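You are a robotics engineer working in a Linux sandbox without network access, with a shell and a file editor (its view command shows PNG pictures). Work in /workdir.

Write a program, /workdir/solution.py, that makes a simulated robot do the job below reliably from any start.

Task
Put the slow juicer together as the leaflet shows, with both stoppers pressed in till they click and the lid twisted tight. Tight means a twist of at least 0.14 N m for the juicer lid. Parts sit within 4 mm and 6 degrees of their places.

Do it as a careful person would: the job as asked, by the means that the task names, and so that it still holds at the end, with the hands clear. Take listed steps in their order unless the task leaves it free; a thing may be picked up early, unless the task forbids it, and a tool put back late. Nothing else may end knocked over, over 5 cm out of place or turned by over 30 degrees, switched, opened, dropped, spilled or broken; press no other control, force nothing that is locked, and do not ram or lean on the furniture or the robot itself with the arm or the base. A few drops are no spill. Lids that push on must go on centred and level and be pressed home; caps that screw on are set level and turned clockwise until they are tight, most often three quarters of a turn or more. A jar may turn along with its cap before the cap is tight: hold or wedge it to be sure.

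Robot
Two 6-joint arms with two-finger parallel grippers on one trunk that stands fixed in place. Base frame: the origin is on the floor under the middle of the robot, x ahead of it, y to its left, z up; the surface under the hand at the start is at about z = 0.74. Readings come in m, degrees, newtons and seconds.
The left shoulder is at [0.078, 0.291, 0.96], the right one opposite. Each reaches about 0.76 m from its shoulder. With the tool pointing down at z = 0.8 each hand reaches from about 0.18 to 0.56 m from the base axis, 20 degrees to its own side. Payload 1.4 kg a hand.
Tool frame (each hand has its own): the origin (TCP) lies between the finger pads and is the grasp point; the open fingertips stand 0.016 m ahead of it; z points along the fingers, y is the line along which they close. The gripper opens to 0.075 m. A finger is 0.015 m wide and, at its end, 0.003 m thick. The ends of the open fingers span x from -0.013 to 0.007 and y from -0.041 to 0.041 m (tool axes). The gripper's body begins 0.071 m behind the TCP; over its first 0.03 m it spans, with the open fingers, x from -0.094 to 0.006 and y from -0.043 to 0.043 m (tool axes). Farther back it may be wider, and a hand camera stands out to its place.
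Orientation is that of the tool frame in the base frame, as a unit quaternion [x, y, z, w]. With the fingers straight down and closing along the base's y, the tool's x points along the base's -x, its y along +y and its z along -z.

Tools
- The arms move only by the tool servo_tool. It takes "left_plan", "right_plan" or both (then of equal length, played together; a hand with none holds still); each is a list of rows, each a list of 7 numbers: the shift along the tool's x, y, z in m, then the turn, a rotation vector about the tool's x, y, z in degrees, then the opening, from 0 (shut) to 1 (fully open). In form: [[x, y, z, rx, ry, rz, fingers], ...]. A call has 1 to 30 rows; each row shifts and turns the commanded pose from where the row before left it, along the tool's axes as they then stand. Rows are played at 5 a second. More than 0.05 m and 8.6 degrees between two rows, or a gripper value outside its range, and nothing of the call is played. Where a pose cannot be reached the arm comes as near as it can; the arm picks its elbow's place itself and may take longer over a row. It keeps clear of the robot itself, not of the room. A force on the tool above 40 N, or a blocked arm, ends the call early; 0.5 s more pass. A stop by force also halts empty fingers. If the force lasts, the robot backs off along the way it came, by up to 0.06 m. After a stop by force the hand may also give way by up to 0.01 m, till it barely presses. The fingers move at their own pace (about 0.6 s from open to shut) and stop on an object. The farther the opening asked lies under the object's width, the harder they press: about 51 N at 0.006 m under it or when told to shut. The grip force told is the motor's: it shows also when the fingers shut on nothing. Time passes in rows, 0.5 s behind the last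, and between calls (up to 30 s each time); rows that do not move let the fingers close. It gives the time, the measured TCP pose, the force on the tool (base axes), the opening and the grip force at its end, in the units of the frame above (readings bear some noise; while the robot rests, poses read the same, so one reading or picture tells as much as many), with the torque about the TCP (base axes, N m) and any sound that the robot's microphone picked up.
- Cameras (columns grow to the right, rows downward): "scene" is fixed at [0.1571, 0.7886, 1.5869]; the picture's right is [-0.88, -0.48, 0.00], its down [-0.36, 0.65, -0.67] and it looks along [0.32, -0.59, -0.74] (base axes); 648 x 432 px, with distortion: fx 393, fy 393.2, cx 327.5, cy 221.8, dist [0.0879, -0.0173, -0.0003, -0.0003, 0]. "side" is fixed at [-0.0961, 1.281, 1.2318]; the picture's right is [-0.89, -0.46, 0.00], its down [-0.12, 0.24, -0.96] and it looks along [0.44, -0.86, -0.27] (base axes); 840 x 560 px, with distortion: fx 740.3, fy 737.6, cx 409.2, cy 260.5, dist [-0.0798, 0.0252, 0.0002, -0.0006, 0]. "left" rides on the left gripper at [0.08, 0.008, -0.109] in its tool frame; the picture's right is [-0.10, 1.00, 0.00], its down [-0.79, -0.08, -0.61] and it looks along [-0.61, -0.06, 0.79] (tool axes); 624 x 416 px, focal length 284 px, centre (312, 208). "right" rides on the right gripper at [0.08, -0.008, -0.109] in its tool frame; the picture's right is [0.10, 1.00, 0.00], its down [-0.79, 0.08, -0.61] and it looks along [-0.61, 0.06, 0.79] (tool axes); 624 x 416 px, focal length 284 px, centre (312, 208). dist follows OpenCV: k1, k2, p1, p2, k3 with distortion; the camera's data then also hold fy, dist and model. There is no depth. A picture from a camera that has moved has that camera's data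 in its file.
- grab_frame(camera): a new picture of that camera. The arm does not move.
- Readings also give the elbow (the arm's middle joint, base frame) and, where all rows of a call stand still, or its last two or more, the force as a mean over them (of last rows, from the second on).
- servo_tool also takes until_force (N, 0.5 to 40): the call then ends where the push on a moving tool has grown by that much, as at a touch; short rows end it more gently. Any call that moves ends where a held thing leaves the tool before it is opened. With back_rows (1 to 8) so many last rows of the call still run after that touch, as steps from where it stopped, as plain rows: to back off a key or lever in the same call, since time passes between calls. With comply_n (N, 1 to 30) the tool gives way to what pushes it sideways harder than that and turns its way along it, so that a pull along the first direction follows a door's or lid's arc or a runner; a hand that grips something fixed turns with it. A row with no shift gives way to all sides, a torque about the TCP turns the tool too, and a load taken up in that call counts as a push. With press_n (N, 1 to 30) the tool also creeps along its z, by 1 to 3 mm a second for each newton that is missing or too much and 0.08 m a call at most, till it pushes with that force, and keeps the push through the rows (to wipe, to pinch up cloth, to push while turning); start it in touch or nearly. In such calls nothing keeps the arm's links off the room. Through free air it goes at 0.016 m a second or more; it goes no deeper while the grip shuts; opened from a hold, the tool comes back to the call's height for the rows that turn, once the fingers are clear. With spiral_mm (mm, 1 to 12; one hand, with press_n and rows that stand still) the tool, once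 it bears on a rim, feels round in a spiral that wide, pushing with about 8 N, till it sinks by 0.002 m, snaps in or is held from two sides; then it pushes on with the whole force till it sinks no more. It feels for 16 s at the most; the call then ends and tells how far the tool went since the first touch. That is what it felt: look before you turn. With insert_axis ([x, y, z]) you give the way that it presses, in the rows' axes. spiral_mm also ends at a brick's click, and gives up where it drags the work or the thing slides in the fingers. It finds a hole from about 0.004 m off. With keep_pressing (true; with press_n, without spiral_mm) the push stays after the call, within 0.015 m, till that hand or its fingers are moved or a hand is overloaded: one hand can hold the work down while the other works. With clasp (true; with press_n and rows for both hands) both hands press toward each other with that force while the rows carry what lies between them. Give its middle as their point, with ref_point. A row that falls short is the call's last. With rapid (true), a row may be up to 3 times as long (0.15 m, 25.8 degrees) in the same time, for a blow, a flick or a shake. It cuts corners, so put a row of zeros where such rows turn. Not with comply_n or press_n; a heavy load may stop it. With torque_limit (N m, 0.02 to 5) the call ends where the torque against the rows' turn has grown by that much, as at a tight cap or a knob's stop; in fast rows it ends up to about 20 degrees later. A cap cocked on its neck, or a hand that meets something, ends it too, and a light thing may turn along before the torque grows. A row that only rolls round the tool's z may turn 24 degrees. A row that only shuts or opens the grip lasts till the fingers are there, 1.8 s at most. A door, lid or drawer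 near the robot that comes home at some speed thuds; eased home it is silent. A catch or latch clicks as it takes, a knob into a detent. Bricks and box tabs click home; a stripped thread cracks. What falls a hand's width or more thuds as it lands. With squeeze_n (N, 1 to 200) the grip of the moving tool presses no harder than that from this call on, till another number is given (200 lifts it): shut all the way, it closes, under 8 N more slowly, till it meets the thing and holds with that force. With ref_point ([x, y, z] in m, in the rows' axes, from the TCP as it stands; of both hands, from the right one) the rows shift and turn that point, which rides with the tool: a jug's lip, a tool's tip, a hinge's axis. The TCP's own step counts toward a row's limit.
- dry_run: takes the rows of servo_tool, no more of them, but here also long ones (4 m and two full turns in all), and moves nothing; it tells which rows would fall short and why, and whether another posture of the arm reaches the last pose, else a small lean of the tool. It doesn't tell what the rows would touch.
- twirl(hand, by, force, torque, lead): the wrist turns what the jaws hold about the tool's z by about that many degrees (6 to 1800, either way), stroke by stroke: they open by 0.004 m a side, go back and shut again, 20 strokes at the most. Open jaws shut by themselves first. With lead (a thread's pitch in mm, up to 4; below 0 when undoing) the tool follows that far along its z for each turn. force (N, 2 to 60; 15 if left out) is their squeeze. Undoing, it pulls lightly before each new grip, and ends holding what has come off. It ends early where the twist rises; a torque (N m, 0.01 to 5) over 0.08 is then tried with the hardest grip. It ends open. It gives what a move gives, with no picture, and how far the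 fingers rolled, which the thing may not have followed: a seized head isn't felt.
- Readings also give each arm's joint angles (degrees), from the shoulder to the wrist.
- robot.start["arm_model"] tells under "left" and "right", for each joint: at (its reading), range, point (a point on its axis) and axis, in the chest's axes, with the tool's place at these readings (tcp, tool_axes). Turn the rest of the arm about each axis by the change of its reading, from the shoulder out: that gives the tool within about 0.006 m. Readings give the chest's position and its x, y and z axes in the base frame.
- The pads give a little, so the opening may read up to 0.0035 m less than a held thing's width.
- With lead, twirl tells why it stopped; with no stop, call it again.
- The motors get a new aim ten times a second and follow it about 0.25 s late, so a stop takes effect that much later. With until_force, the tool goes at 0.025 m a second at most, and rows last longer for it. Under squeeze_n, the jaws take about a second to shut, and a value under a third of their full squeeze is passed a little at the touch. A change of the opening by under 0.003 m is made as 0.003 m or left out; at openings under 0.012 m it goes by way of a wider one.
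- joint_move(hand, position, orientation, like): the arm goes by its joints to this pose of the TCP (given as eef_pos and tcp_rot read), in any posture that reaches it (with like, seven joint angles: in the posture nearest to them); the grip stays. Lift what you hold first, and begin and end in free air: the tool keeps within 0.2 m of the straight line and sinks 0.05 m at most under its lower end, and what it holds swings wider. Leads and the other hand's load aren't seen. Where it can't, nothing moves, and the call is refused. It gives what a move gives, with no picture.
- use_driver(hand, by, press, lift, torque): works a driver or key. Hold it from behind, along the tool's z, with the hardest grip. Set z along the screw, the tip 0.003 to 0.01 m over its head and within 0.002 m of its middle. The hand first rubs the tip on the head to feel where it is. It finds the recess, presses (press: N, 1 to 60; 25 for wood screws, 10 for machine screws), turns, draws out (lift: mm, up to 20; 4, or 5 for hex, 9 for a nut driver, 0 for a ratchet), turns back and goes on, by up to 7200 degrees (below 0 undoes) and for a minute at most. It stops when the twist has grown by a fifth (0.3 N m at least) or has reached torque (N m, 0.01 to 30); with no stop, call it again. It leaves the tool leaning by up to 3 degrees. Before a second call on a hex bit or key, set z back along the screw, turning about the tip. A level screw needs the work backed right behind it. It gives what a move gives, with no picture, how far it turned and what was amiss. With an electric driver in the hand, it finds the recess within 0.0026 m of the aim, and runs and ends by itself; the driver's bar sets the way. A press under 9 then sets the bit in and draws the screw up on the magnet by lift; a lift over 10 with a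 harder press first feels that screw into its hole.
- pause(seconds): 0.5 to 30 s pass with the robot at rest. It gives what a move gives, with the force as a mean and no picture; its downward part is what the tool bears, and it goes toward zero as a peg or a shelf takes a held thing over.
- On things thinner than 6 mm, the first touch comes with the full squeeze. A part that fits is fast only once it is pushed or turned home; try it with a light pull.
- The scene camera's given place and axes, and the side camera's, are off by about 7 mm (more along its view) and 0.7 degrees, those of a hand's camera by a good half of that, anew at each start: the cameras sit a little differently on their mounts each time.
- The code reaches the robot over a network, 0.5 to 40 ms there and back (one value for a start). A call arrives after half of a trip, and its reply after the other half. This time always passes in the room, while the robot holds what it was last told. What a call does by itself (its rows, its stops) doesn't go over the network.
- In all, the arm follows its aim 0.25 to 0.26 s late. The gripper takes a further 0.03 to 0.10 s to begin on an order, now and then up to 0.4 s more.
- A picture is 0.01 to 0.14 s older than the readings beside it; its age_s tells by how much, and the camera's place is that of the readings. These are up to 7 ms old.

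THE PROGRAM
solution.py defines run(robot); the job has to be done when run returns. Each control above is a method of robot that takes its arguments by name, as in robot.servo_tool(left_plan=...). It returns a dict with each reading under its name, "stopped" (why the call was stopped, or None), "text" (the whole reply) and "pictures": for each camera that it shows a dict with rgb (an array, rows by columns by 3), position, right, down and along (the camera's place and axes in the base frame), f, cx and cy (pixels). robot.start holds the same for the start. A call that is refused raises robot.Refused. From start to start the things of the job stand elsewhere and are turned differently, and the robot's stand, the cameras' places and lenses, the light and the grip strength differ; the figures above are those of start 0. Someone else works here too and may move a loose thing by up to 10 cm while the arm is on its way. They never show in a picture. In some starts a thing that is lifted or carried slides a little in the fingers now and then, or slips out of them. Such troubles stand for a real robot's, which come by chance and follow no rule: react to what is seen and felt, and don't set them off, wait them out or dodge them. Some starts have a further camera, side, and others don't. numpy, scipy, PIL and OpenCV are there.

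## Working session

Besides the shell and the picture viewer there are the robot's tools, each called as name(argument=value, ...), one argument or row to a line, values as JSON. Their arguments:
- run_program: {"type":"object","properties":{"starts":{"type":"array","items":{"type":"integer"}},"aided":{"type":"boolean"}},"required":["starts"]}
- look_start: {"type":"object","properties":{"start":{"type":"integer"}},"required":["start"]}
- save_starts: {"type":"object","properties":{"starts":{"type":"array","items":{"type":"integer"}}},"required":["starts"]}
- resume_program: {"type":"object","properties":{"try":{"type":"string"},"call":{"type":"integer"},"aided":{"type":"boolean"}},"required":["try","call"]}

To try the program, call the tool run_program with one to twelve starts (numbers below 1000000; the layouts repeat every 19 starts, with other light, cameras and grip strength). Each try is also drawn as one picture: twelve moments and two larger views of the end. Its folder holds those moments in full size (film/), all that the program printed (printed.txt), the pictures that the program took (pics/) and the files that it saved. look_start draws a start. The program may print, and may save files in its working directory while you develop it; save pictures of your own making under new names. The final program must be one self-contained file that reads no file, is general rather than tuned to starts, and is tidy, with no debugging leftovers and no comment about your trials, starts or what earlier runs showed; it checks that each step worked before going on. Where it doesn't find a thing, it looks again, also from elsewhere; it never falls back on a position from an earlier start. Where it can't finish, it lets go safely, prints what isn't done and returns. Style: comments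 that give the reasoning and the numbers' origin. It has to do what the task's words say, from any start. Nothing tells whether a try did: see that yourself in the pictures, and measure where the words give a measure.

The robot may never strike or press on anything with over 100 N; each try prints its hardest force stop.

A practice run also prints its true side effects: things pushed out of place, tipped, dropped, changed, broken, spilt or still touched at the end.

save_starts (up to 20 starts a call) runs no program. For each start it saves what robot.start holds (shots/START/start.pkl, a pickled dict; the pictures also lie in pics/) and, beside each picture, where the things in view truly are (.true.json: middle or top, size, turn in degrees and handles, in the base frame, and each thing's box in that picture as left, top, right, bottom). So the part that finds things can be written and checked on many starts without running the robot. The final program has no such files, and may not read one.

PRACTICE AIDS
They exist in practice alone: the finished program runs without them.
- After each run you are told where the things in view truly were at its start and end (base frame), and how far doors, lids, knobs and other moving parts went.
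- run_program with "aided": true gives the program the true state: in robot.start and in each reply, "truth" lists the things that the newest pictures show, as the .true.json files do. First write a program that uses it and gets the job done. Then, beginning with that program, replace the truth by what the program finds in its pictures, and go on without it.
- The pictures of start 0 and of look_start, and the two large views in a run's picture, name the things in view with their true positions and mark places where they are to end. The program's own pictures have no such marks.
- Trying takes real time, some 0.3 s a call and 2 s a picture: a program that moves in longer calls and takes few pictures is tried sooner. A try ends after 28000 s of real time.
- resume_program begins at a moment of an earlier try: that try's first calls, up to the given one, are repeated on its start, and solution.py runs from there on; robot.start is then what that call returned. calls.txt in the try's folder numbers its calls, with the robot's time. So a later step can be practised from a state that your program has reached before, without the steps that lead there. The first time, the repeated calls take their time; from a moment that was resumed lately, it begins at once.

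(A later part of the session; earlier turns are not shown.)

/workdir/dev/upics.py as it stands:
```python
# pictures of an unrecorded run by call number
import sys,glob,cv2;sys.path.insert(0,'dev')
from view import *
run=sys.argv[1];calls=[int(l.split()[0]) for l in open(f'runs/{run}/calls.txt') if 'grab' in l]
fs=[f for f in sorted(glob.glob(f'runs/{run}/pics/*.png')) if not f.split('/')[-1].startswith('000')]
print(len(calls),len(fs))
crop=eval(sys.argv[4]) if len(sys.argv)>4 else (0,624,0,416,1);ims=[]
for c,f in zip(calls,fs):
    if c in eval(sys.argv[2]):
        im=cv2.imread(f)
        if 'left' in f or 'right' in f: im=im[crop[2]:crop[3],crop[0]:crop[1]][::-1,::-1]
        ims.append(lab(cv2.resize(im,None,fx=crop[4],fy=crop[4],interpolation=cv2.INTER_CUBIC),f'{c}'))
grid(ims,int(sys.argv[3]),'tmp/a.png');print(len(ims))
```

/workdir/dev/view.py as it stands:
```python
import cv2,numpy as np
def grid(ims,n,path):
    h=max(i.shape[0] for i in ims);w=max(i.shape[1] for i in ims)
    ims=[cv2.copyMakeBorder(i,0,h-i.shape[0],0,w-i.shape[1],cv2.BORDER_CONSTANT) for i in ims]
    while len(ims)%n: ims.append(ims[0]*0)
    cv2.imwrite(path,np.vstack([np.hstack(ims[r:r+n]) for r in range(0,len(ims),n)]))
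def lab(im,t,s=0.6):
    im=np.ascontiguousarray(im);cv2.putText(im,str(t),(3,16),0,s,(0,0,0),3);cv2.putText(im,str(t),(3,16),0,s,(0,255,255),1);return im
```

```bash
cd /workdir && cat src/f_hand.py
```

```text
# ---------------------------------------------------------------------------
# Moving an arm without touching anything.
# ---------------------------------------------------------------------------

def rows_for(a, b, pace, turn_pace):
    """How many rows long the way between two poses is, at these paces."""
    step = step_between(a, b)
    return np.maximum(norm(step[..., :3], axis=-1) / pace, norm(step[..., 3:], axis=-1) / turn_pace)


def eased(length):
    """Shares of a way that is so many full rows long; it starts and ends gently, or the soft joints swing."""
    count = int(length) + 3
    speed = np.minimum(np.minimum(np.arange(count), np.arange(count)[::-1]) + 0.7, 2.5)
    return np.cumsum(speed) / speed.sum()


def raised(pose, height):
    return shift(z=height) @ pose


def backed_off(tool, distance):
    """The empty hand comes and goes halfway between upright and along its fingers."""
    away = unit([0, 0, 1] - tool[..., :3, Z]) * distance
    return shift(*np.moveaxis(away, -1, 0)) @ tool


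def well_within(q):
    """On the way the joints trail their aim by some degrees, and an aim beyond a joint's end halts the move."""
    return np.clip(q, JOINT_LOW + 5 * DEG, JOINT_HIGH - 5 * DEG)


PARKED = (0.22, 0.5, 1.02, 30, 15)  # out of the other arm's way and of the room cameras' sight lines


class Hand(Arm):
    TRAVEL_ROOM = 15 * MM  # kept on the way: the tool sags by a centimetre while it moves

    @property
    def other(self):
        return next(arm for arm in self.world.arms if arm is not self)

    def clearance(self, q, gap, skip=(), load=None, extra=(), later=False):
        """For each row of joint readings, the least distance to anything, up to 3 cm.

        The load is a shape with its pose in tool axes; extra are more shapes with their poses.
        Later, the other arm will be parked."""
        frames, hand = self.true_links(q), hand_balls(round(gap, 3))
        if load:
            rim = apply(load[1], load[0].skin)
            hand = np.vstack([hand, np.c_[rim, np.zeros(len(rim))]])
        links, link_radii = self.link_balls(frames)
        outer = LINK_BALLS[:, 0] >= 2
        places = np.concatenate([apply(frames[-1], hand[:, :3]), links[:, outer]], 1)
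        radii = np.r_[hand[:, 3], link_radii[outer] + 0.015]  # the motors' edges stand out of the links' balls
        guarded = np.r_[hand[:, X] < 0.01, link_radii[outer] > 0]
        # The fingertips have to go down to the table for flat parts, so they get 3 mm of credit there.
        # While a part's place is unknown, all that is lower than the tallest loose part counts as taken.
        floor = TABLE + 0.11 * any(not self.world.parts[name].known for name in STEPS)
        least = np.minimum((places[..., Z] - radii - floor + 3 * MM * (radii == 0)).min(1), 0.03)
        low, high = (places - radii[:, None]).min(1) - 0.03, (places + radii[:, None]).max(1) + 0.03
        for shape, pose in self.world.things(self.load, *skip) + list(extra):
            corners = apply(pose, shape.corners)
            start, end = corners.min(0), corners.max(0)
            near = np.flatnonzero(np.all((low < end) & (high > start), 1))
            reach = radii[:, None] + 0.03
            i, j = np.nonzero(np.all((places[near] + reach > start) & (places[near] - reach < end), 2))
            gaps = shape.distance(apply(inv(pose), places[near[i], j])) - radii[j] - shape.margin * guarded[j]
            np.minimum.at(least, near[i], gaps)
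        # The other arm and this arm's own first links, against the larger balls and a tenth of the small ones.
        coarse = (radii > 0) | (np.arange(len(radii)) % 10 == 0)
        there, sizes = self.other.balls(self.other.posture(*PARKED) if later else self.other.q)
        gaps = cdist(places[:, coarse].reshape(-1, 3), there) - sizes - 0.02
        least = np.minimum(least, (gaps.min(1).reshape(len(q), -1) - radii[coarse]).min(1))
        coarse[len(hand):] = False
        coarse &= np.r_[abs(hand[:, X] + TOOL[0, 3]) > 0.04, np.zeros(outer.sum(), bool)]
        inner = LINK_BALLS[:, 0] <= 2
        gaps = norm(places[:, coarse, None] - links[:, None, inner], axis=3) - link_radii[inner]
        return np.minimum(least, (gaps.min(2) - radii[coarse]).min(1))

    def posture(self, x, y, z, heading, tilt):
        """Joint readings for a pose given in m and degrees for the left hand, or for its mirror image."""
        return self.joints_for(tool_at(x, y * self.side, z, heading * DEG * self.side, tilt * DEG))[0]

    def carried(self):
        return self.load and (self.load.shape, inv(self.pose()) @ self.load.pose())

    def length(self, a, b):
        """About how far the hand goes between two postures; the factors are the joints' levers in m."""
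        return norm((a - b) * [0.55, 0.55, 0.45, 0.25, 0.2, 0.16], axis=-1)

    def route(self, goal):
        """Postures to go through to the goal: the shortest free way among more and more random ones."""
        random, ends, load = np.random.default_rng(0), np.array([self.q, goal]), self.carried()
        gap, tools, nodes = max(self.gap, self.opening), self.true_links(ends)[-1], ends
        room = np.minimum(self.TRAVEL_ROOM, self.clearance(ends, gap, load=load) - 1.5 * MM)

        @lru_cache(None)
        def free(i, j):
            q = np.linspace(nodes[i], nodes[j], int(self.length(nodes[i], nodes[j]) / 0.012) + 5)
            # Near an end that is itself close to something, the room asked for grows gradually.
            needed = np.minimum((room + 0.12 * self.length(q[:, None], ends)).min(1), self.TRAVEL_ROOM)
            return np.all(self.clearance(q, gap, load=load) >= needed)

        # Mostly the way leads up and toward the shoulder. At the end of the reach it may have to go sideways.
        for count, up, across in (0, 0, 0), (40, 0.08, 0.04), (120, 0.05, 0.06), (240, 0.06, 0.07):
            if count:
                vias = between(*tools, random.choice([0, 0, 0.25, 0.5, 0.75, 1, 1], count))
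                offsets = random.normal([0, 0, up], [across, across, 0.7 * up], (count, 3))
                vias[:, :3, 3] += offsets * random.uniform(0.4, 2, (count, 1))
                vias[:, :2, 3] += (self.shoulder[:2] - vias[:, :2, 3]) * random.uniform(0, 3 * up, (count, 1))
                q = well_within(self.joints_for(vias)[0])
                nodes = np.vstack([nodes, q[self.clearance(q, gap, load=load) > self.TRAVEL_ROOM]])
            cost = self.length(nodes[:, None], nodes) + 0.05  # a link that is blocked gets cost 0
            # Links are tried only as a way needs them. In a hard case those at the two ends are all tried first.
            links = [(i, j) for i in (0, 1) for j in range(2, len(nodes)) if count > 40]
            for _ in range(60 + 2 * count):
                for i, j in links:
                    cost[i, j] = cost[j, i] = cost[i, j] * free(i, j)
                total, previous = dijkstra(cost, indices=1, return_predecessors=True)
                if np.isinf(total[0]):
                    break
                way = [0]
                while way[-1] != 1:
                    way.append(previous[way[-1]])
                links = [sorted(link) for link in zip(way, way[1:])]
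                if all(free(*link) for link in links):
                    return nodes[way[1:]]
        raise NoWay(f"the {self.name} hand finds no free way")

    def play(self, aims, **options):
        """Sends the rows that lead through these poses, given as the readings show them."""
        way, robot = [self.aim], self.world.robot
        for aim in aims:
            count = int(rows_for(way[-1], aim, 0.049, 8.5 * DEG)) + 1  # a row may be 0.05 m and 8.6 degrees long
            way += list(between(way[-1], aim, np.arange(1, count + 1) / count))
        for part in np.array_split(way[1:], -(-(len(way) - 1) // 30)):
            steps = step_between(np.array([self.aim, *part[:-1]]), part) / [1, 1, 1, DEG, DEG, DEG]
            rows = [[*step, self.opening / FULL_GAP] for step in steps.tolist()]
            try:
                reply = robot.servo_tool(**{self.name + "_plan": rows}, **options)
            except robot.Refused as refusal:
                raise Trouble(str(refusal)) from refusal
            self.aim = part[-1]
            for arm in self.world.arms:
                arm.read(reply)
            self.world.clicks += "snap" in str(reply.get("heard"))
            if reply["stopped"] or any("out of reach" in key for key in reply):
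                self.aim = self.reading
                if "left the tool" in str(reply["stopped"]):
                    raise Dropped("a part has slipped out of the fingers")
                if reply["stopped"]:
                    raise Trouble(reply["stopped"])
                return

    def get_clear(self):
        """A hand that is hemmed in backs off or rises, if that takes it no nearer to anything."""
        for move in backed_off, raised:
            tools = np.array([move(self.pose(), distance) for distance in np.linspace(0, 50 * MM, 6)])
            room = self.clearance(self.joints_for(tools)[0], max(self.gap, self.opening), load=self.carried())
            if room[0] < min(self.TRAVEL_ROOM / 2, room.min() + 1 * MM, room[-1] - 1 * MM):
                self.back_off(50 * MM, move)

    def travel(self, goal, tries=3):
        """Goes by a free way to these joint readings."""
        self.get_clear()
        q, aims = self.q, []
        for via in self.route(goal):
            # The empty hand goes nearly as fast as the rows allow, a load at three quarters of that.
            tools = self.links(np.linspace(q, via, 21))[-1]
            length = 20 * rows_for(tools[:-1], tools[1:], 0.046, 8 * DEG).max() / (0.75 if self.load else 1)
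            aims += list(self.links(q + np.outer(np.r_[eased(length), 1], via - q))[-1])
            q = via
        self.play(aims)
        if self.length(self.q, goal) > 0.05:
            if tries == 1:
                raise Trouble(f"the {self.name} hand is held up on its way")
            self.play([self.links(well_within(self.q))[-1]])
            self.travel(goal, tries - 1)
        # Rows are relative, so the aim is only reckoned. At rest in free air the reading tells about where it is.
        self.aim, self.trim = between(self.aim, self.reading, 0.3), np.zeros(3)

    def aim_for(self, tool, push=(0, 0, 0)):
        """The aim at which the tool has this true pose while its fingertips push with that force."""
        q, room = self.joints_for(tool)
        if np.min(room) < -5 * DEG:  # less than that is made up by the margins, or missed by a few millimetres
            raise NoWay(f"the {self.name} hand can't reach that far")
        q = np.clip(q, JOINT_LOW - 2 * DEG, JOINT_HIGH + 2 * DEG)
        tips = apply(self.links(q + 1e-6 * np.eye(7, 6, -1))[-1], PAD)
        return self.links(q + (tips[1:] - tips[0]) / 1e-6 @ push / STIFFNESS)[-1]

    def glide(self, aim, pace=20 * MM):
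        goal = shift(*self.trim) @ aim
        self.play(between(self.aim, goal, eased(rows_for(self.aim, goal, pace, 5 * DEG))))

    def slide(self, tool, pace=20 * MM, push=(0, 0, 0)):
        """Goes straight to a true tool pose."""
        self.glide(self.aim_for(tool, push), pace)

    def steer(self, tool):
        """A slide through free air. Friction leaves the joints short of their aim; the next slide makes up for it."""
        self.slide(tool)
        missing = self.aim_for(tool)[:3, 3] - self.reading[:3, 3]
        self.trim = np.clip(self.trim + 0.6 * np.clip(missing, -4 * MM, 4 * MM), -10 * MM, 10 * MM)
        return missing

    def line_up(self, tool, within, level=False):
        """Steers to a pose, if need be a few times. Returns by how much it is missed, with level only sideways."""
        for _ in range(3):
            missed = norm(self.steer(tool)[:3 - level])
            if missed < within:
                break
        return missed

    def relax(self):
        """Takes off what push is left. A stop by force does the same."""
        with suppress(Trouble):
            self.glide(self.reading)

    def wiggle(self):
        """Two small circles. A chamfer can't centre a part against the joints' friction, unless these move.

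        They go opposite ways, or they would roll the loose cage round in the bowl."""
        angles, radii = abs(np.arange(-8, 10)) * -45 * DEG, np.r_[2, [4] * 14, 2, 0, 0] * MM
        self.play(shift(radii * np.cos(angles), radii * np.sin(angles)) @ self.aim)

    def back_off(self, distance, move=backed_off):
        """Backs off, or rises, by that much or as far as the joints allow."""
        tools = np.array([move(self.pose(), share * distance) for share in np.linspace(0, 1, 12)])
        reached = np.cumprod(self.joints_for(tools)[1] > -4 * DEG).sum()
        if reached > 1 and distance > 0:
            self.slide(tools[reached - 1])

    def fingers(self, opening, **options):
        self.opening = opening
        self.play([self.aim], **options)

    def look(self, watched=None):
        return self.world.study(self.world.view(self.name), watched)
```

```bash
cd /workdir && grep -l "plan_tumble\|plan_carry" dev/*.py; for f in t80 t79; do echo "== $f"; cat dev/$f.py; done; cat dev/aid.py dev/rec.py dev/trace.py | head -150; cat dev/replay.py
```

```text
dev/exp6.py
dev/lidx.py
dev/t28.py
dev/t32.py
dev/t39.py
dev/t4.py
dev/t40.py
dev/t41.py
dev/t44.py
dev/t50.py
dev/t52.py
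dev/t54.py
dev/t58.py
dev/t59.py
dev/t71.py
dev/t72.py
dev/t74.py
dev/t75.py
dev/trace.py
== t80
import glob,pickle,re,sys
T=lambda r,n:next((t for t in r.get('truth') or [] if t['name']==n),None)
for f in sorted(glob.glob('runs/%s/log.pkl'%sys.argv[1])):
    tr=open(f.replace('log.pkl','trace.txt')).read()
    a=re.findall(r'== (\d+) lid (\w)\w+ tilt(\d+)',tr);b=re.findall(r'moved (\d+) lid True',tr)
    if not b: continue
    d=pickle.load(open(f,'rb'));L=[e[2] for e in d['log'][int(a[-1][0]):int(b[0])] if e[0]=='servo_tool' and T(e[2],'juicer bowl') and T(e[2],'auger')]
    if L: print(f[5:17],a[-1],''.join(str(T(r,'juicer bowl')['tilt']) for r in L)[8:],T(L[-1],'auger')['centre'][2],T(L[-1],'auger')['tilt'])
== t79
import glob,pickle,collections
C=collections.defaultdict(list)
for f in sorted(glob.glob('runs/*/log.pkl')):
    try: d=pickle.load(open(f,'rb'));L=d['log']
    except Exception as e: continue
    T={}
    for e in L:
        if len(e)==3:
            for t in e[2].get('truth') or []: T[t['name']]=t
    if 'auger' in T and 'juicer lid' in T and .96<T['juicer lid']['centre'][2]<.969: C[round(T['auger']['centre'][2]*1000)].append(f[5:17])
print({k:(len(v) if k<923 else v) for k,v in C.items()})
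NAMES={'juicer base':'base','juice cup':'juice cup','pulp cup':'pulp cup','cup sieve':'sieve','juicer bowl':'bowl','shaft seal':'seal','wiper cage':'cage','juicing screen':'screen','auger':'auger','hopper':'hopper','pusher':'pusher','juicer lid':'lid'}
np.set_printoptions(precision=1,suppress=True,linewidth=220)
def true_poses(truth):
    out={};st=['pulp stopper','juice stopper']
    for t in truth:
        n=st.pop(0) if t['name']=='spout stopper' else NAMES.get(t['name'])
        if n: out[n]=shift(t['centre'][0],t['centre'][1],t['foot_top_z'][0])@turn(Z,t['yaw']*DEG)
    return out
def draw_fits(rgb,fits,z=1.5):
    im=cv2.resize(rgb[:,:,::-1],None,fx=z,fy=z,interpolation=cv2.INTER_CUBIC)
    for f in fits:
        if not hasattr(f,'edges'): continue
        uv=f.edges.view.pixels(apply(f.pose,f.edges.points))
        for u,c,w in zip(uv,f.credit,f.edges.weights):
            cv2.circle(im,tuple(np.round(((u+.5)*z-.5)*4).astype(int).tolist()),3,(0,0,255) if c<.25 else (0,255,0) if w==1 else (255,255,0),-1,cv2.LINE_AA,2)
        cv2.putText(im,'%.2f'%f.quality,tuple((uv.mean(0)*z).astype(int).tolist()),0,.5,(0,255,255) if getattr(f,'good',1) else (255,0,255),1)
    return im
import pickle,time
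class Rec:
    """records replies; gives the truth for printing"""
    def __init__(s,robot,say=print):
        s.Refused=getattr(robot,'Refused',KeyError);s.say=say;s.robot=robot;s.start=robot.start;s.log=[];s.truth=robot.start.get('truth');s.n=0;s.pic=0;s.marks={}
    def __getattr__(s,name):
        f=getattr(s.robot,name)
        def call(**k):
            r=f(**k);s.n+=1
            if r.get('pictures'): s.pic+=1
            if r.get('truth'): s.truth=r['truth']
            odd={a:b for a,b in r.items() if not a.startswith(('left_','right_')) and 'allow a turn' not in a and not a.startswith('stop') and a not in('taken','time','text','pictures','truth','stopped','chest position','chest axes')}
            if odd or r.get('stopped'): s.say('   [%d]'%s.n,(r.get('stopped') or '')[:90],odd or '')
            c={a:b for a,b in r.items() if a!='pictures'}
            c['pictures']={n:{a:(cv2.imencode('.png',b)[1] if a=='rgb' else b) for a,b in p.items()} for n,p in r.get('pictures',{}).items()}
            s.log.append((name,k,c));return r
        return call
    def save(s,**more): pickle.dump(dict(start=s.start,log=s.log,marks=s.marks,**more),open('log.pkl','wb'))
def true_of(rec,part):
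    ts=[t for t in rec.truth if NAMES.get(t['name'])==part.name or ('stopper' in part.name and 'stopper' in t['name'])]
    return min(ts,key=lambda t:norm(np.array(t['centre'])-part.pose()[:3,3])) if ts else None
def report(rec,part,tag='',fit=None,hand=None):
    b=part.world.base;s='%-9s [%d]'%(tag,rec.n)
    st=step_between(seat_of(part),part.pose()) if part.step else np.zeros(6)
    d=part.pose()[:3,3]-seat_of(part)[:3,3]
    s+=' est-seat %s lean %.1f'%(d*1000,lean_of(part.pose())/DEG) if norm(d[:2])<.03 else ''
    if rec.truth:
        t,tb=true_of(rec,part),true_of(rec,b)
        if t and tb:
            e=apply(part.pose(),[0,0,part.shape.height/2])-apply(b.pose(),[0,0,.0785])-(np.array(t['centre'])-tb['centre'])
            s+=' err %s true foot %.0f tilt %s yaw %s'%(e*1000,(t['foot_top_z'][0]-TABLE)*1000,t['tilt'],t['yaw'])
    if fit is not None: s+=' q %.2f n %d jar %.0f'%(fit.quality,fit.support,getattr(fit,'jar',-1))
    if hand: s+=' gap %.1f F %s'%(hand.gap*1000,hand.force.round(0))
    print(s)

def mark(rec,W):
    nm=lambda p:p and p.name
    rec.marks[rec.n]=dict(state=W.state.copy(),cov=W.covariance.copy(),table=W.table,
        parts={n:dict({k:v for k,v in vars(p).items() if k not in('world','shape','step','parent')},parent=nm(p.parent)) for n,p in W.parts.items()},
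        arms={a.name:dict(aim=a.aim,opening=a.opening,q_seen=a.q_seen,load=nm(a.load)) for a in W.arms})
def restore(rec):
    import base64,zlib
    m=pickle.loads(zlib.decompress(base64.b64decode(MARK)));rec.n=m['call'];rec.log=[('x',{},{'pictures':{}})]*rec.n
    rec.start=dict(m['start'],**{k:v for k,v in rec.start.items() if k!='pictures'});rec.truth=rec.truth or m['truth']
    W=World(rec);W.table=m['table'];W.state=m['state'];W.covariance=m['cov'];by={**W.parts,**{a.name:a for a in W.arms},None:None}
    for n,d in m['parts'].items(): vars(W.parts[n]).update(d,parent=by[d['parent']])
    for a in W.arms: d=m['arms'][a.name];vars(a).update(d,load=by[d['load']])
    return W
# development tail: records everything and prints a compact trace
import traceback
REC=None;OUT=[]
def say(*a): OUT.append(' '.join(str(x) for x in a))
def terr(part):
    if not REC.truth or part.name=='leaflet': return ''
    t,tb=true_of(REC,part),true_of(REC,part.world.base)
    if not(t and tb): return ''
    e=apply(part.pose(),[0,0,part.shape.height/2])-apply(part.world.base.pose(),[0,0,.0785])-(np.array(t['centre'])-tb['centre'])
    y=' yaw est%.0f true%.0f'%(wrap(yaw_of(part.pose())-yaw_of(part.world.base.pose()),np.pi)/DEG,wrap((t['yaw']-tb['yaw'])*DEG,np.pi)/DEG) if part.name in('bowl','cage') else ''
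    return ' err%s foot%.0f tilt%s'%(np.round(e*1000).astype(int),(t['foot_top_z'][0]-TABLE)*1000,t['tilt'])+y
def where(part):
    if not part.step: return terr(part)
    d=offset_of(part)
    return (' off%s lean%.0f'%(d*1000,lean_of(part.pose())/DEG) if norm(d[:2])<.03 else ' at%s'%np.round((part.pose()[:3,3]-[0,0,TABLE])*1000))+terr(part)
def spy(name,after=None,before=None):
    f=globals()[name]
    def g(*a,**k):
        if before: before(*a,**k)
        try: r=f(*a,**k)
        except Trouble as e:
            if not getattr(e,'told',0): say('  !!',REC.n,name,type(e).__name__,e);e.told=1
            raise
        if after: after(r,*a,*k.values())
        return r
    globals()[name]=g
    for k_,v in FINISH.items():
        if v is f: FINISH[k_]=g
_fit=World.fit_part
def fit_part(s,view,part,loose=0,shaded=False):
    f=_fit(s,view,part,loose,shaded);part.last='q%.2f n%d j%.0f L%d%s'%(f.quality,f.support,getattr(f,'jar',-1),loose,'S'*shaded);return f
World.fit_part=fit_part
spy('plan_carry',lambda c,p:say('==',REC.n,p.name,c.hand.name,'tilt%.0f cost%.1f'%(np.arccos(-c.grip.tool[2,2])/DEG,c.cost),'' if c.spot is None else 'via %s'%(c.spot[:2,3]*1000)))
spy('confirm',lambda r,h,p:say('    look',REC.n,p.last,where(p),'gap%.1f'%(h.gap*1000)))
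spy('inspect',lambda r,h,p:say('    seen',REC.n,p.last,where(p)))
spy('confirm_held',lambda r,h,p:say('    held',REC.n,p.last,where(p),'gap%.1f'%(h.gap*1000)))
spy('descend',lambda r,p,c,rest:say('  descend',REC.n,r,'aside',np.array(c.aside)*1000,'F',c.hand.force.round(0)))
spy('relocate',lambda r,p:say('  relocated',REC.n,p.name,where(p)))
spy('spotted',lambda r,p:say('  spotted',REC.n,p.name,r,p.missed,where(p)))
spy('check_table')
spy('seek',lambda r,p,*a:say('  sought',REC.n,p.name,where(p),'lean%.0f'%(lean_of(p.pose())/DEG)))
spy('move',lambda r,p,c:say('  moved',REC.n,p.name,p.done))
spy('persist',None,lambda p,*a:mark(REC,p.world))
spy('bring_within_reach',None,lambda w:mark(REC,w))
spy('plan_aside',lambda c,p:say('==',REC.n,p.name,c.hand.name,'aside cost%.1f'%c.cost,c.spot[:2,3]*1000))
spy('plan_draw',lambda d,w:say('==',REC.n,'draw side',d.side,d.way,len(d.moves)-1,[p.name for p in d.in_way],'over%.0f'%(overreach(w,w.base.pose())*1000)))
spy('pull',lambda r,b,d:say('  pulled',REC.n,b.pose()[:2,3]*1000,'%.0f'%(yaw_of(b.pose())/DEG),'over%.0f'%(overreach(b.world,b.pose())*1000),REC.truth and [true_of(REC,b)[k] for k in('centre','yaw')]))
for n_ in('push_seal_home','click_stopper','key_auger','tighten_lid'): spy(n_,lambda r,p,c:say('  finished',REC.n,r,where(p),'F',c.hand.force.round(0),'T',c.hand.torque*10))
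for n_ in('take','bring','let_go','survey','plan_way_out'): spy(n_)
_run=run
def brief():
    """one line for the console"""
    s=[]
    for l in OUT:
        w=l.split()
        if s and w[0]=='!!' and s[-1].endswith(' '.join(w[4:])[:60]+']') and s[-1].startswith('['+w[1]): continue
        if w[0]=='spotted': s.append('(%s%s)'%(w[2][:3],'+' if 'True' in w else '-'))
        elif w[0]=='!!': s.append('[%s %s]'%(w[1],' '.join(w[4:])[:60]))
        elif w[0]=='descend' and w[2]=='False': s.append('x')
        elif w[0]=='moved': s.append(''.join(x[:3] for x in w[2:-1])+('' if w[-1]=='True' else '?'))
        elif w[0] in('sought','CRASH','pulled'): s.append('<%s>'%' '.join(w[:4]))
    return ' '.join(s)
def run(robot):
    global REC
    REC=Rec(robot,say);t0=time.time()
    try:
        if 'MARK' in globals(): resumed(restore(REC))
        else: _run(REC)
    except Trouble as e: say('END',e)
    except Exception: say('CRASH',traceback.format_exc()[-900:]);print(OUT[-1][-500:])
    REC.save();open('trace.txt','w').write('\n'.join(OUT)+'\n')
    print(brief());print(verdict(),'| calls',REC.n,'real %.0f cpu %.0f'%(time.time()-t0,time.process_time()))
def resumed(W):
    if not W.parts['pulp cup'].done: bring_within_reach(W)
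    for n in STEPS:
        if not W.parts[n].done: persist(W.parts[n],plan_carry)
def verdict():
    """the end by the truth: parts that are off their seats"""
    T={}
    for r in [REC.start]+[e[2] for e in REC.log]:
        seen=r.get('truth') or [];st=[t for t in seen if 'stopper' in t['name']]
        for t in seen:
            if t['name'] in NAMES: T[NAMES[t['name']]]=t
        if len(st)==2: T['s']=st
    if 'base' not in T: return ''
import sys,pickle,glob,cv2,numpy as np
sys.path.insert(0,'/workdir/dev');sys.path.insert(0,'/workdir')
class Fake:
    def __init__(s,start): s.start=start
def survey(S,start):
    """world + views from a recorded survey"""
    d=pickle.load(open(glob.glob(f'/workdir/runs/01[78]_start{start}/log.pkl')[0],'rb'))
    W=S.World(Fake(d['start']));views=[];truth={}
    for h in W.arms:
        W.fit_fingers(W.view(h.name,d['start']['pictures'][h.name]))
    for t in d['start']['truth']: truth[(t['name'],tuple(t['centre']))]=t
    for n,k,r in d['log']:
        if 'left_eef_pos' in r:
            for h in W.arms: h.read(r)
        for t in r.get('truth') or []: truth[(t['name'],tuple(t['centre']))]=t
        for c,p in r['pictures'].items():
            p=dict(p,rgb=cv2.imdecode(p['rgb'],1));v=W.view(c,p);v.rgb=p['rgb'];views.append(v)
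    return W,views,list(truth.values())
class Replay:
    """plays a recorded try back from a mark, whatever the program asks"""
    def __init__(s,d,n): s.d=d;s.n=n;s.start=d['start']
    def __getattr__(s,name):
        def call(**k):
            nm,kk,r=s.d['log'][s.n];s.n+=1
            assert nm==name,(s.n,nm,name)
            return dict(r,pictures={c:dict(p,rgb=cv2.imdecode(p['rgb'],1)) for c,p in r['pictures'].items()})
        return call
def at_call(S,run,call):
    """the world at the last mark before this call, with the arms read at the call; and that call's view"""
    d=pickle.load(open(f'/workdir/runs/{run}/log.pkl','rb'));n=max(k for k in d['marks'] if k<call);m=d['marks'][n]
    W=S.World(Fake(d['start']));W.table=m['table'];W.state=m['state'];W.covariance=m['cov'];by={**W.parts,**{a.name:a for a in W.arms},None:None}
    for k,x in m['parts'].items(): vars(W.parts[k]).update(x,parent=by[x['parent']])
    for a in W.arms: x=m['arms'][a.name];vars(a).update(x,load=by[x['load']])
    last=[e[2] for e in d['log'][:call] if 'left_eef_pos' in e[2]][-1]
    for a in W.arms: a.read(last)
    v=None
    for c,p in d['log'][call-1][2]['pictures'].items():
        p=dict(p,rgb=cv2.imdecode(p['rgb'],1));v=W.view(c,p);v.rgb=p['rgb']
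    return W,v,d
def replay_from(S,run,call):
    """the world at the mark before this call, wired to the recorded replies"""
    d=pickle.load(open(f'/workdir/runs/{run}/log.pkl','rb'));n=max(k for k in d['marks'] if k<call);m=d['marks'][n]
    R=Replay(d,n);R.Refused=KeyError;W=S.World(R);W.table=m['table'];W.state=m['state'];W.covariance=m['cov'];by={**W.parts,**{a.name:a for a in W.arms},None:None}
    for k,x in m['parts'].items(): vars(W.parts[k]).update(x,parent=by[x['parent']])
    last=[e[2] for e in d['log'][:n] if 'left_eef_pos' in e[2]][-1]
    for a in W.arms: x=m['arms'][a.name];vars(a).update(x,load=by[x['load']]);a.read(last)
    return W,R,next(W.parts[k] for k in S.STEPS if not W.parts[k].done)
class Loose(Replay):
    """like Replay, but the number of plain moves between two pictures or finger orders may differ"""
    def __getattr__(s,name):
        kind=lambda n,k:'pic' if n!='servo_tool' else 'fingers' if len(k.get('left_plan') or k['right_plan'])==1 else 'move'
        def call(**k):
            log=s.d['log'];want=kind(name,k)
            while kind(*log[s.n][:2])!=want and (want=='pic' or want=='fingers' and kind(*log[s.n][:2])=='move'): s.n+=1
            if kind(*log[s.n][:2])==want: s.n+=1
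            last=next(e[2] for e in log[s.n-1::-1] if 'left_eef_pos' in e[2])
            for a in s.W.arms: a.read(last)
            if want!='pic': return last
            r=log[s.n-1][2];assert k['camera'] in r['pictures']
            return dict(r,pictures={c:dict(p,rgb=cv2.imdecode(p['rgb'],1)) for c,p in r['pictures'].items()})
        return call
```

```bash
cd /workdir && cat dev/t58.py | head -30; awk '$2>670' runs/072_start244/calls.txt | awk '{printf "%s %s %s; ", $1,$2,substr($4,1,1)}'; python3 dev/upics.py 072_start244 "range(505,550)" 5 "(0,624,0,416,0.55)"
```

```text
# replays steps with edited shapes; prints mean errors in hand axes.  t58.py "parts" "[(old,new),..]" runs
import sys,os,types;from build import source;from replay import *
src=source(['aid','rec']);S0=types.ModuleType('s0');exec(src,vars(S0))
for a,b in eval(sys.argv[2]): assert a in src,a;src=src.replace(a,b)
S=types.ModuleType('s');exec(src,vars(S));np.set_printoptions(precision=1,suppress=True,sign=' ',floatmode='fixed',linewidth=200)
TN={v:k for k,v in S.NAMES.items()}
for name in sys.argv[1].split(','):
    acc={}
    for run in [os.path.basename(r) for r in sorted(glob.glob('/workdir/runs/'+sys.argv[3]))]:
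        L=open(f'/workdir/runs/{run}/trace.txt').read().splitlines();ix=[i for i,l in enumerate(L) if l.startswith('==') and ' %s '%name in l and 'aside' not in l and 'draw' not in l]
        end=next(i for i in range(ix[0],len(L)) if L[i].startswith('  moved'))
        if len(ix)>1 or any('spotted' in l or 'False' in l for l in L[ix[0]:end]): continue
        n=int(L[ix[0]].split()[1]);cf=f'/workdir/tmp/plan_{run}_{n}.pkl'
        if not os.path.exists(cf):
            W,R,p=replay_from(S0,run,n+1);c=S0.plan_carry(p);pickle.dump((c.hand.name,tuple(c.grip),c.heading,c.yaw),open(cf,'wb'))
        hn,g,he,ya=pickle.load(open(cf,'rb'));W,R,p=replay_from(S,run,n+1);R.__class__=Loose;R.W=W;h=next(a for a in W.arms if a.name==hn);out=[]
        S.Hand.route=lambda s,goal:[goal];S.Hand.travel=lambda s,goal:[s.play([s.reading]*2) for _ in range(4)]
        def look(s,watched=None):
            f=s.world.study(s.world.view(s.name),watched);T=R.d['log'][R.n-1][2]['truth'];tb=[x for x in T if x['name']=='juicer base']
            t=sorted([x for x in T if x['name']==TN.get(name,'spout stopper')],key=lambda x:S.norm(x['centre']-p.pose()[:3,3]))
            if t and tb and S.norm(S.offset_of(p)[:2])<.02:
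                e=S.apply(p.pose(),[0,0,p.shape.height/2])-S.apply(W.base.pose(),[0,0,.078])-(np.array(t[0]['centre'])-tb[0]['centre'])
                fw=S.unit(np.cross(h.pose()[:3,1],[0,0,1]));out.append([e@fw*1000,e@h.pose()[:3,1]*1000,e[2]*1000,f.quality*10])
            return f
        S.Hand.look=look;S.inspect=lambda h,p:h.look(p)
        try: S.move(p,S.Carry(1,h,S.Grip(*g),he,ya,None))
        except (AssertionError,S.Trouble) as e: print(run,'div',repr(e)[:50]);continue
        for k,o in enumerate(out[1:4]): acc.setdefault(k,[]).append(o)
    print('%-13s'%name,len(acc[0]),' | '.join('%s±%s'%(np.mean(x,0),np.std(x,0)[:2]) for x in acc.values()),flush=True)
489 680.6 s; 490 683.5 s; 491 683.5 g; 492 683.6 g; 493 683.6 g; 494 685.3 s; 495 685.3 g; 496 686.5 s; 497 687.6 s; 498 687.6 g; 499 688.8 s; 500 690.8 s; 501 692.2 s; 502 692.2 g; 503 694.7 s; 504 694.7 g; 505 695.0 g; 506 695.0 g; 507 696.9 s; 508 698.0 s; 509 698.0 g; 510 699.3 s; 511 700.4 s; 512 701.5 s; 513 702.7 s; 514 702.7 g; 515 704.0 s; 516 704.9 s; 517 706.4 s; 518 706.4 g; 519 711.1 s; 520 717.0 s; 521 717.0 g; 522 717.1 g; 523 717.1 g; 524 719.0 s; 525 719.0 g; 526 720.2 s; 527 721.3 s; 528 721.3 g; 529 722.5 s; 530 724.4 s; 531 725.9 s; 532 725.9 g; 533 728.4 s; 534 729.3 s; 535 731.4 s; 536 731.4 g; 537 734.5 s; 538 734.5 g; 539 739.2 s; 540 739.2 g; 541 743.7 s; 542 747.6 s; 543 747.6 g; 544 747.8 g; 545 747.8 g; 546 753.0 s; 547 753.0 g; 548 757.0 s; 549 757.0 g; 550 787.0 g; 551 787.1 g; 552 817.1 g; 553 817.1 g; 554 847.1 g; 555 847.2 g; 556 877.2 g; 557 877.2 g; 558 907.2 g; 559 907.2 g; 560 937.2 g; 561 937.3 g; 562 967.3 g; 563 967.3 g; 564 997.3 g; 565 997.4 g; 566 1027.4 g; 567 1027.4 g; 568 1057.4 g; 569 1057.5 g; 570 1063.1 s; 223 223
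19
```

View /workdir/tmp/a.png

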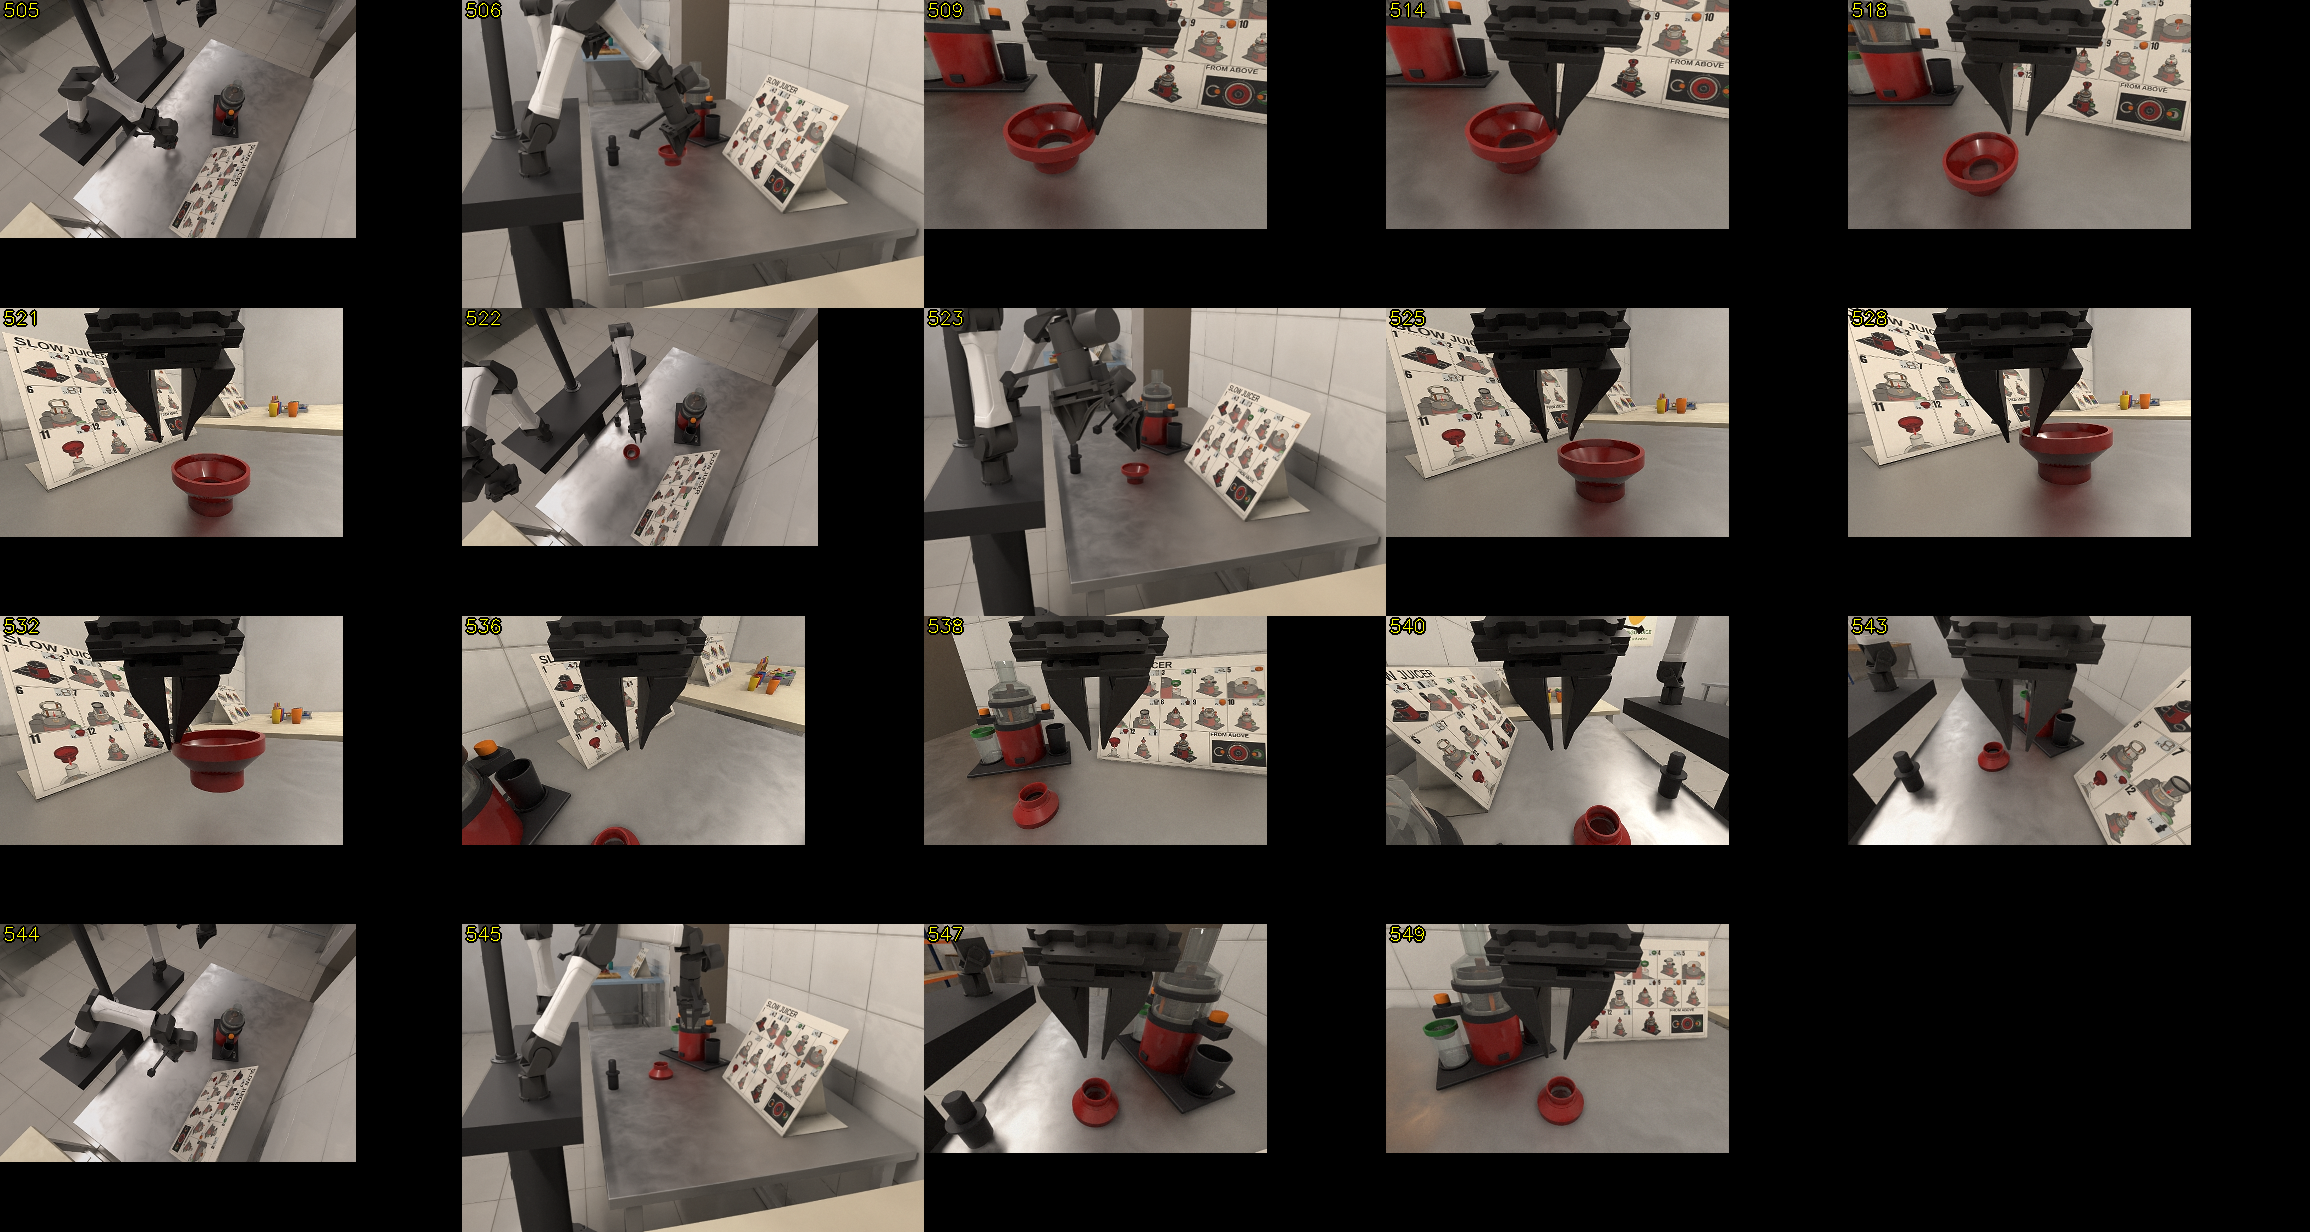

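save_starts(
  starts=[241,244],
)

```text
shots/241: start.pkl, pics/000_scene.true.json, pics/000_right.true.json, pics/000_left.true.json, pics/000_side.true.json
shots/244: start.pkl, pics/000_scene.true.json, pics/000_right.true.json, pics/000_left.true.json, pics/000_side.true.json
```

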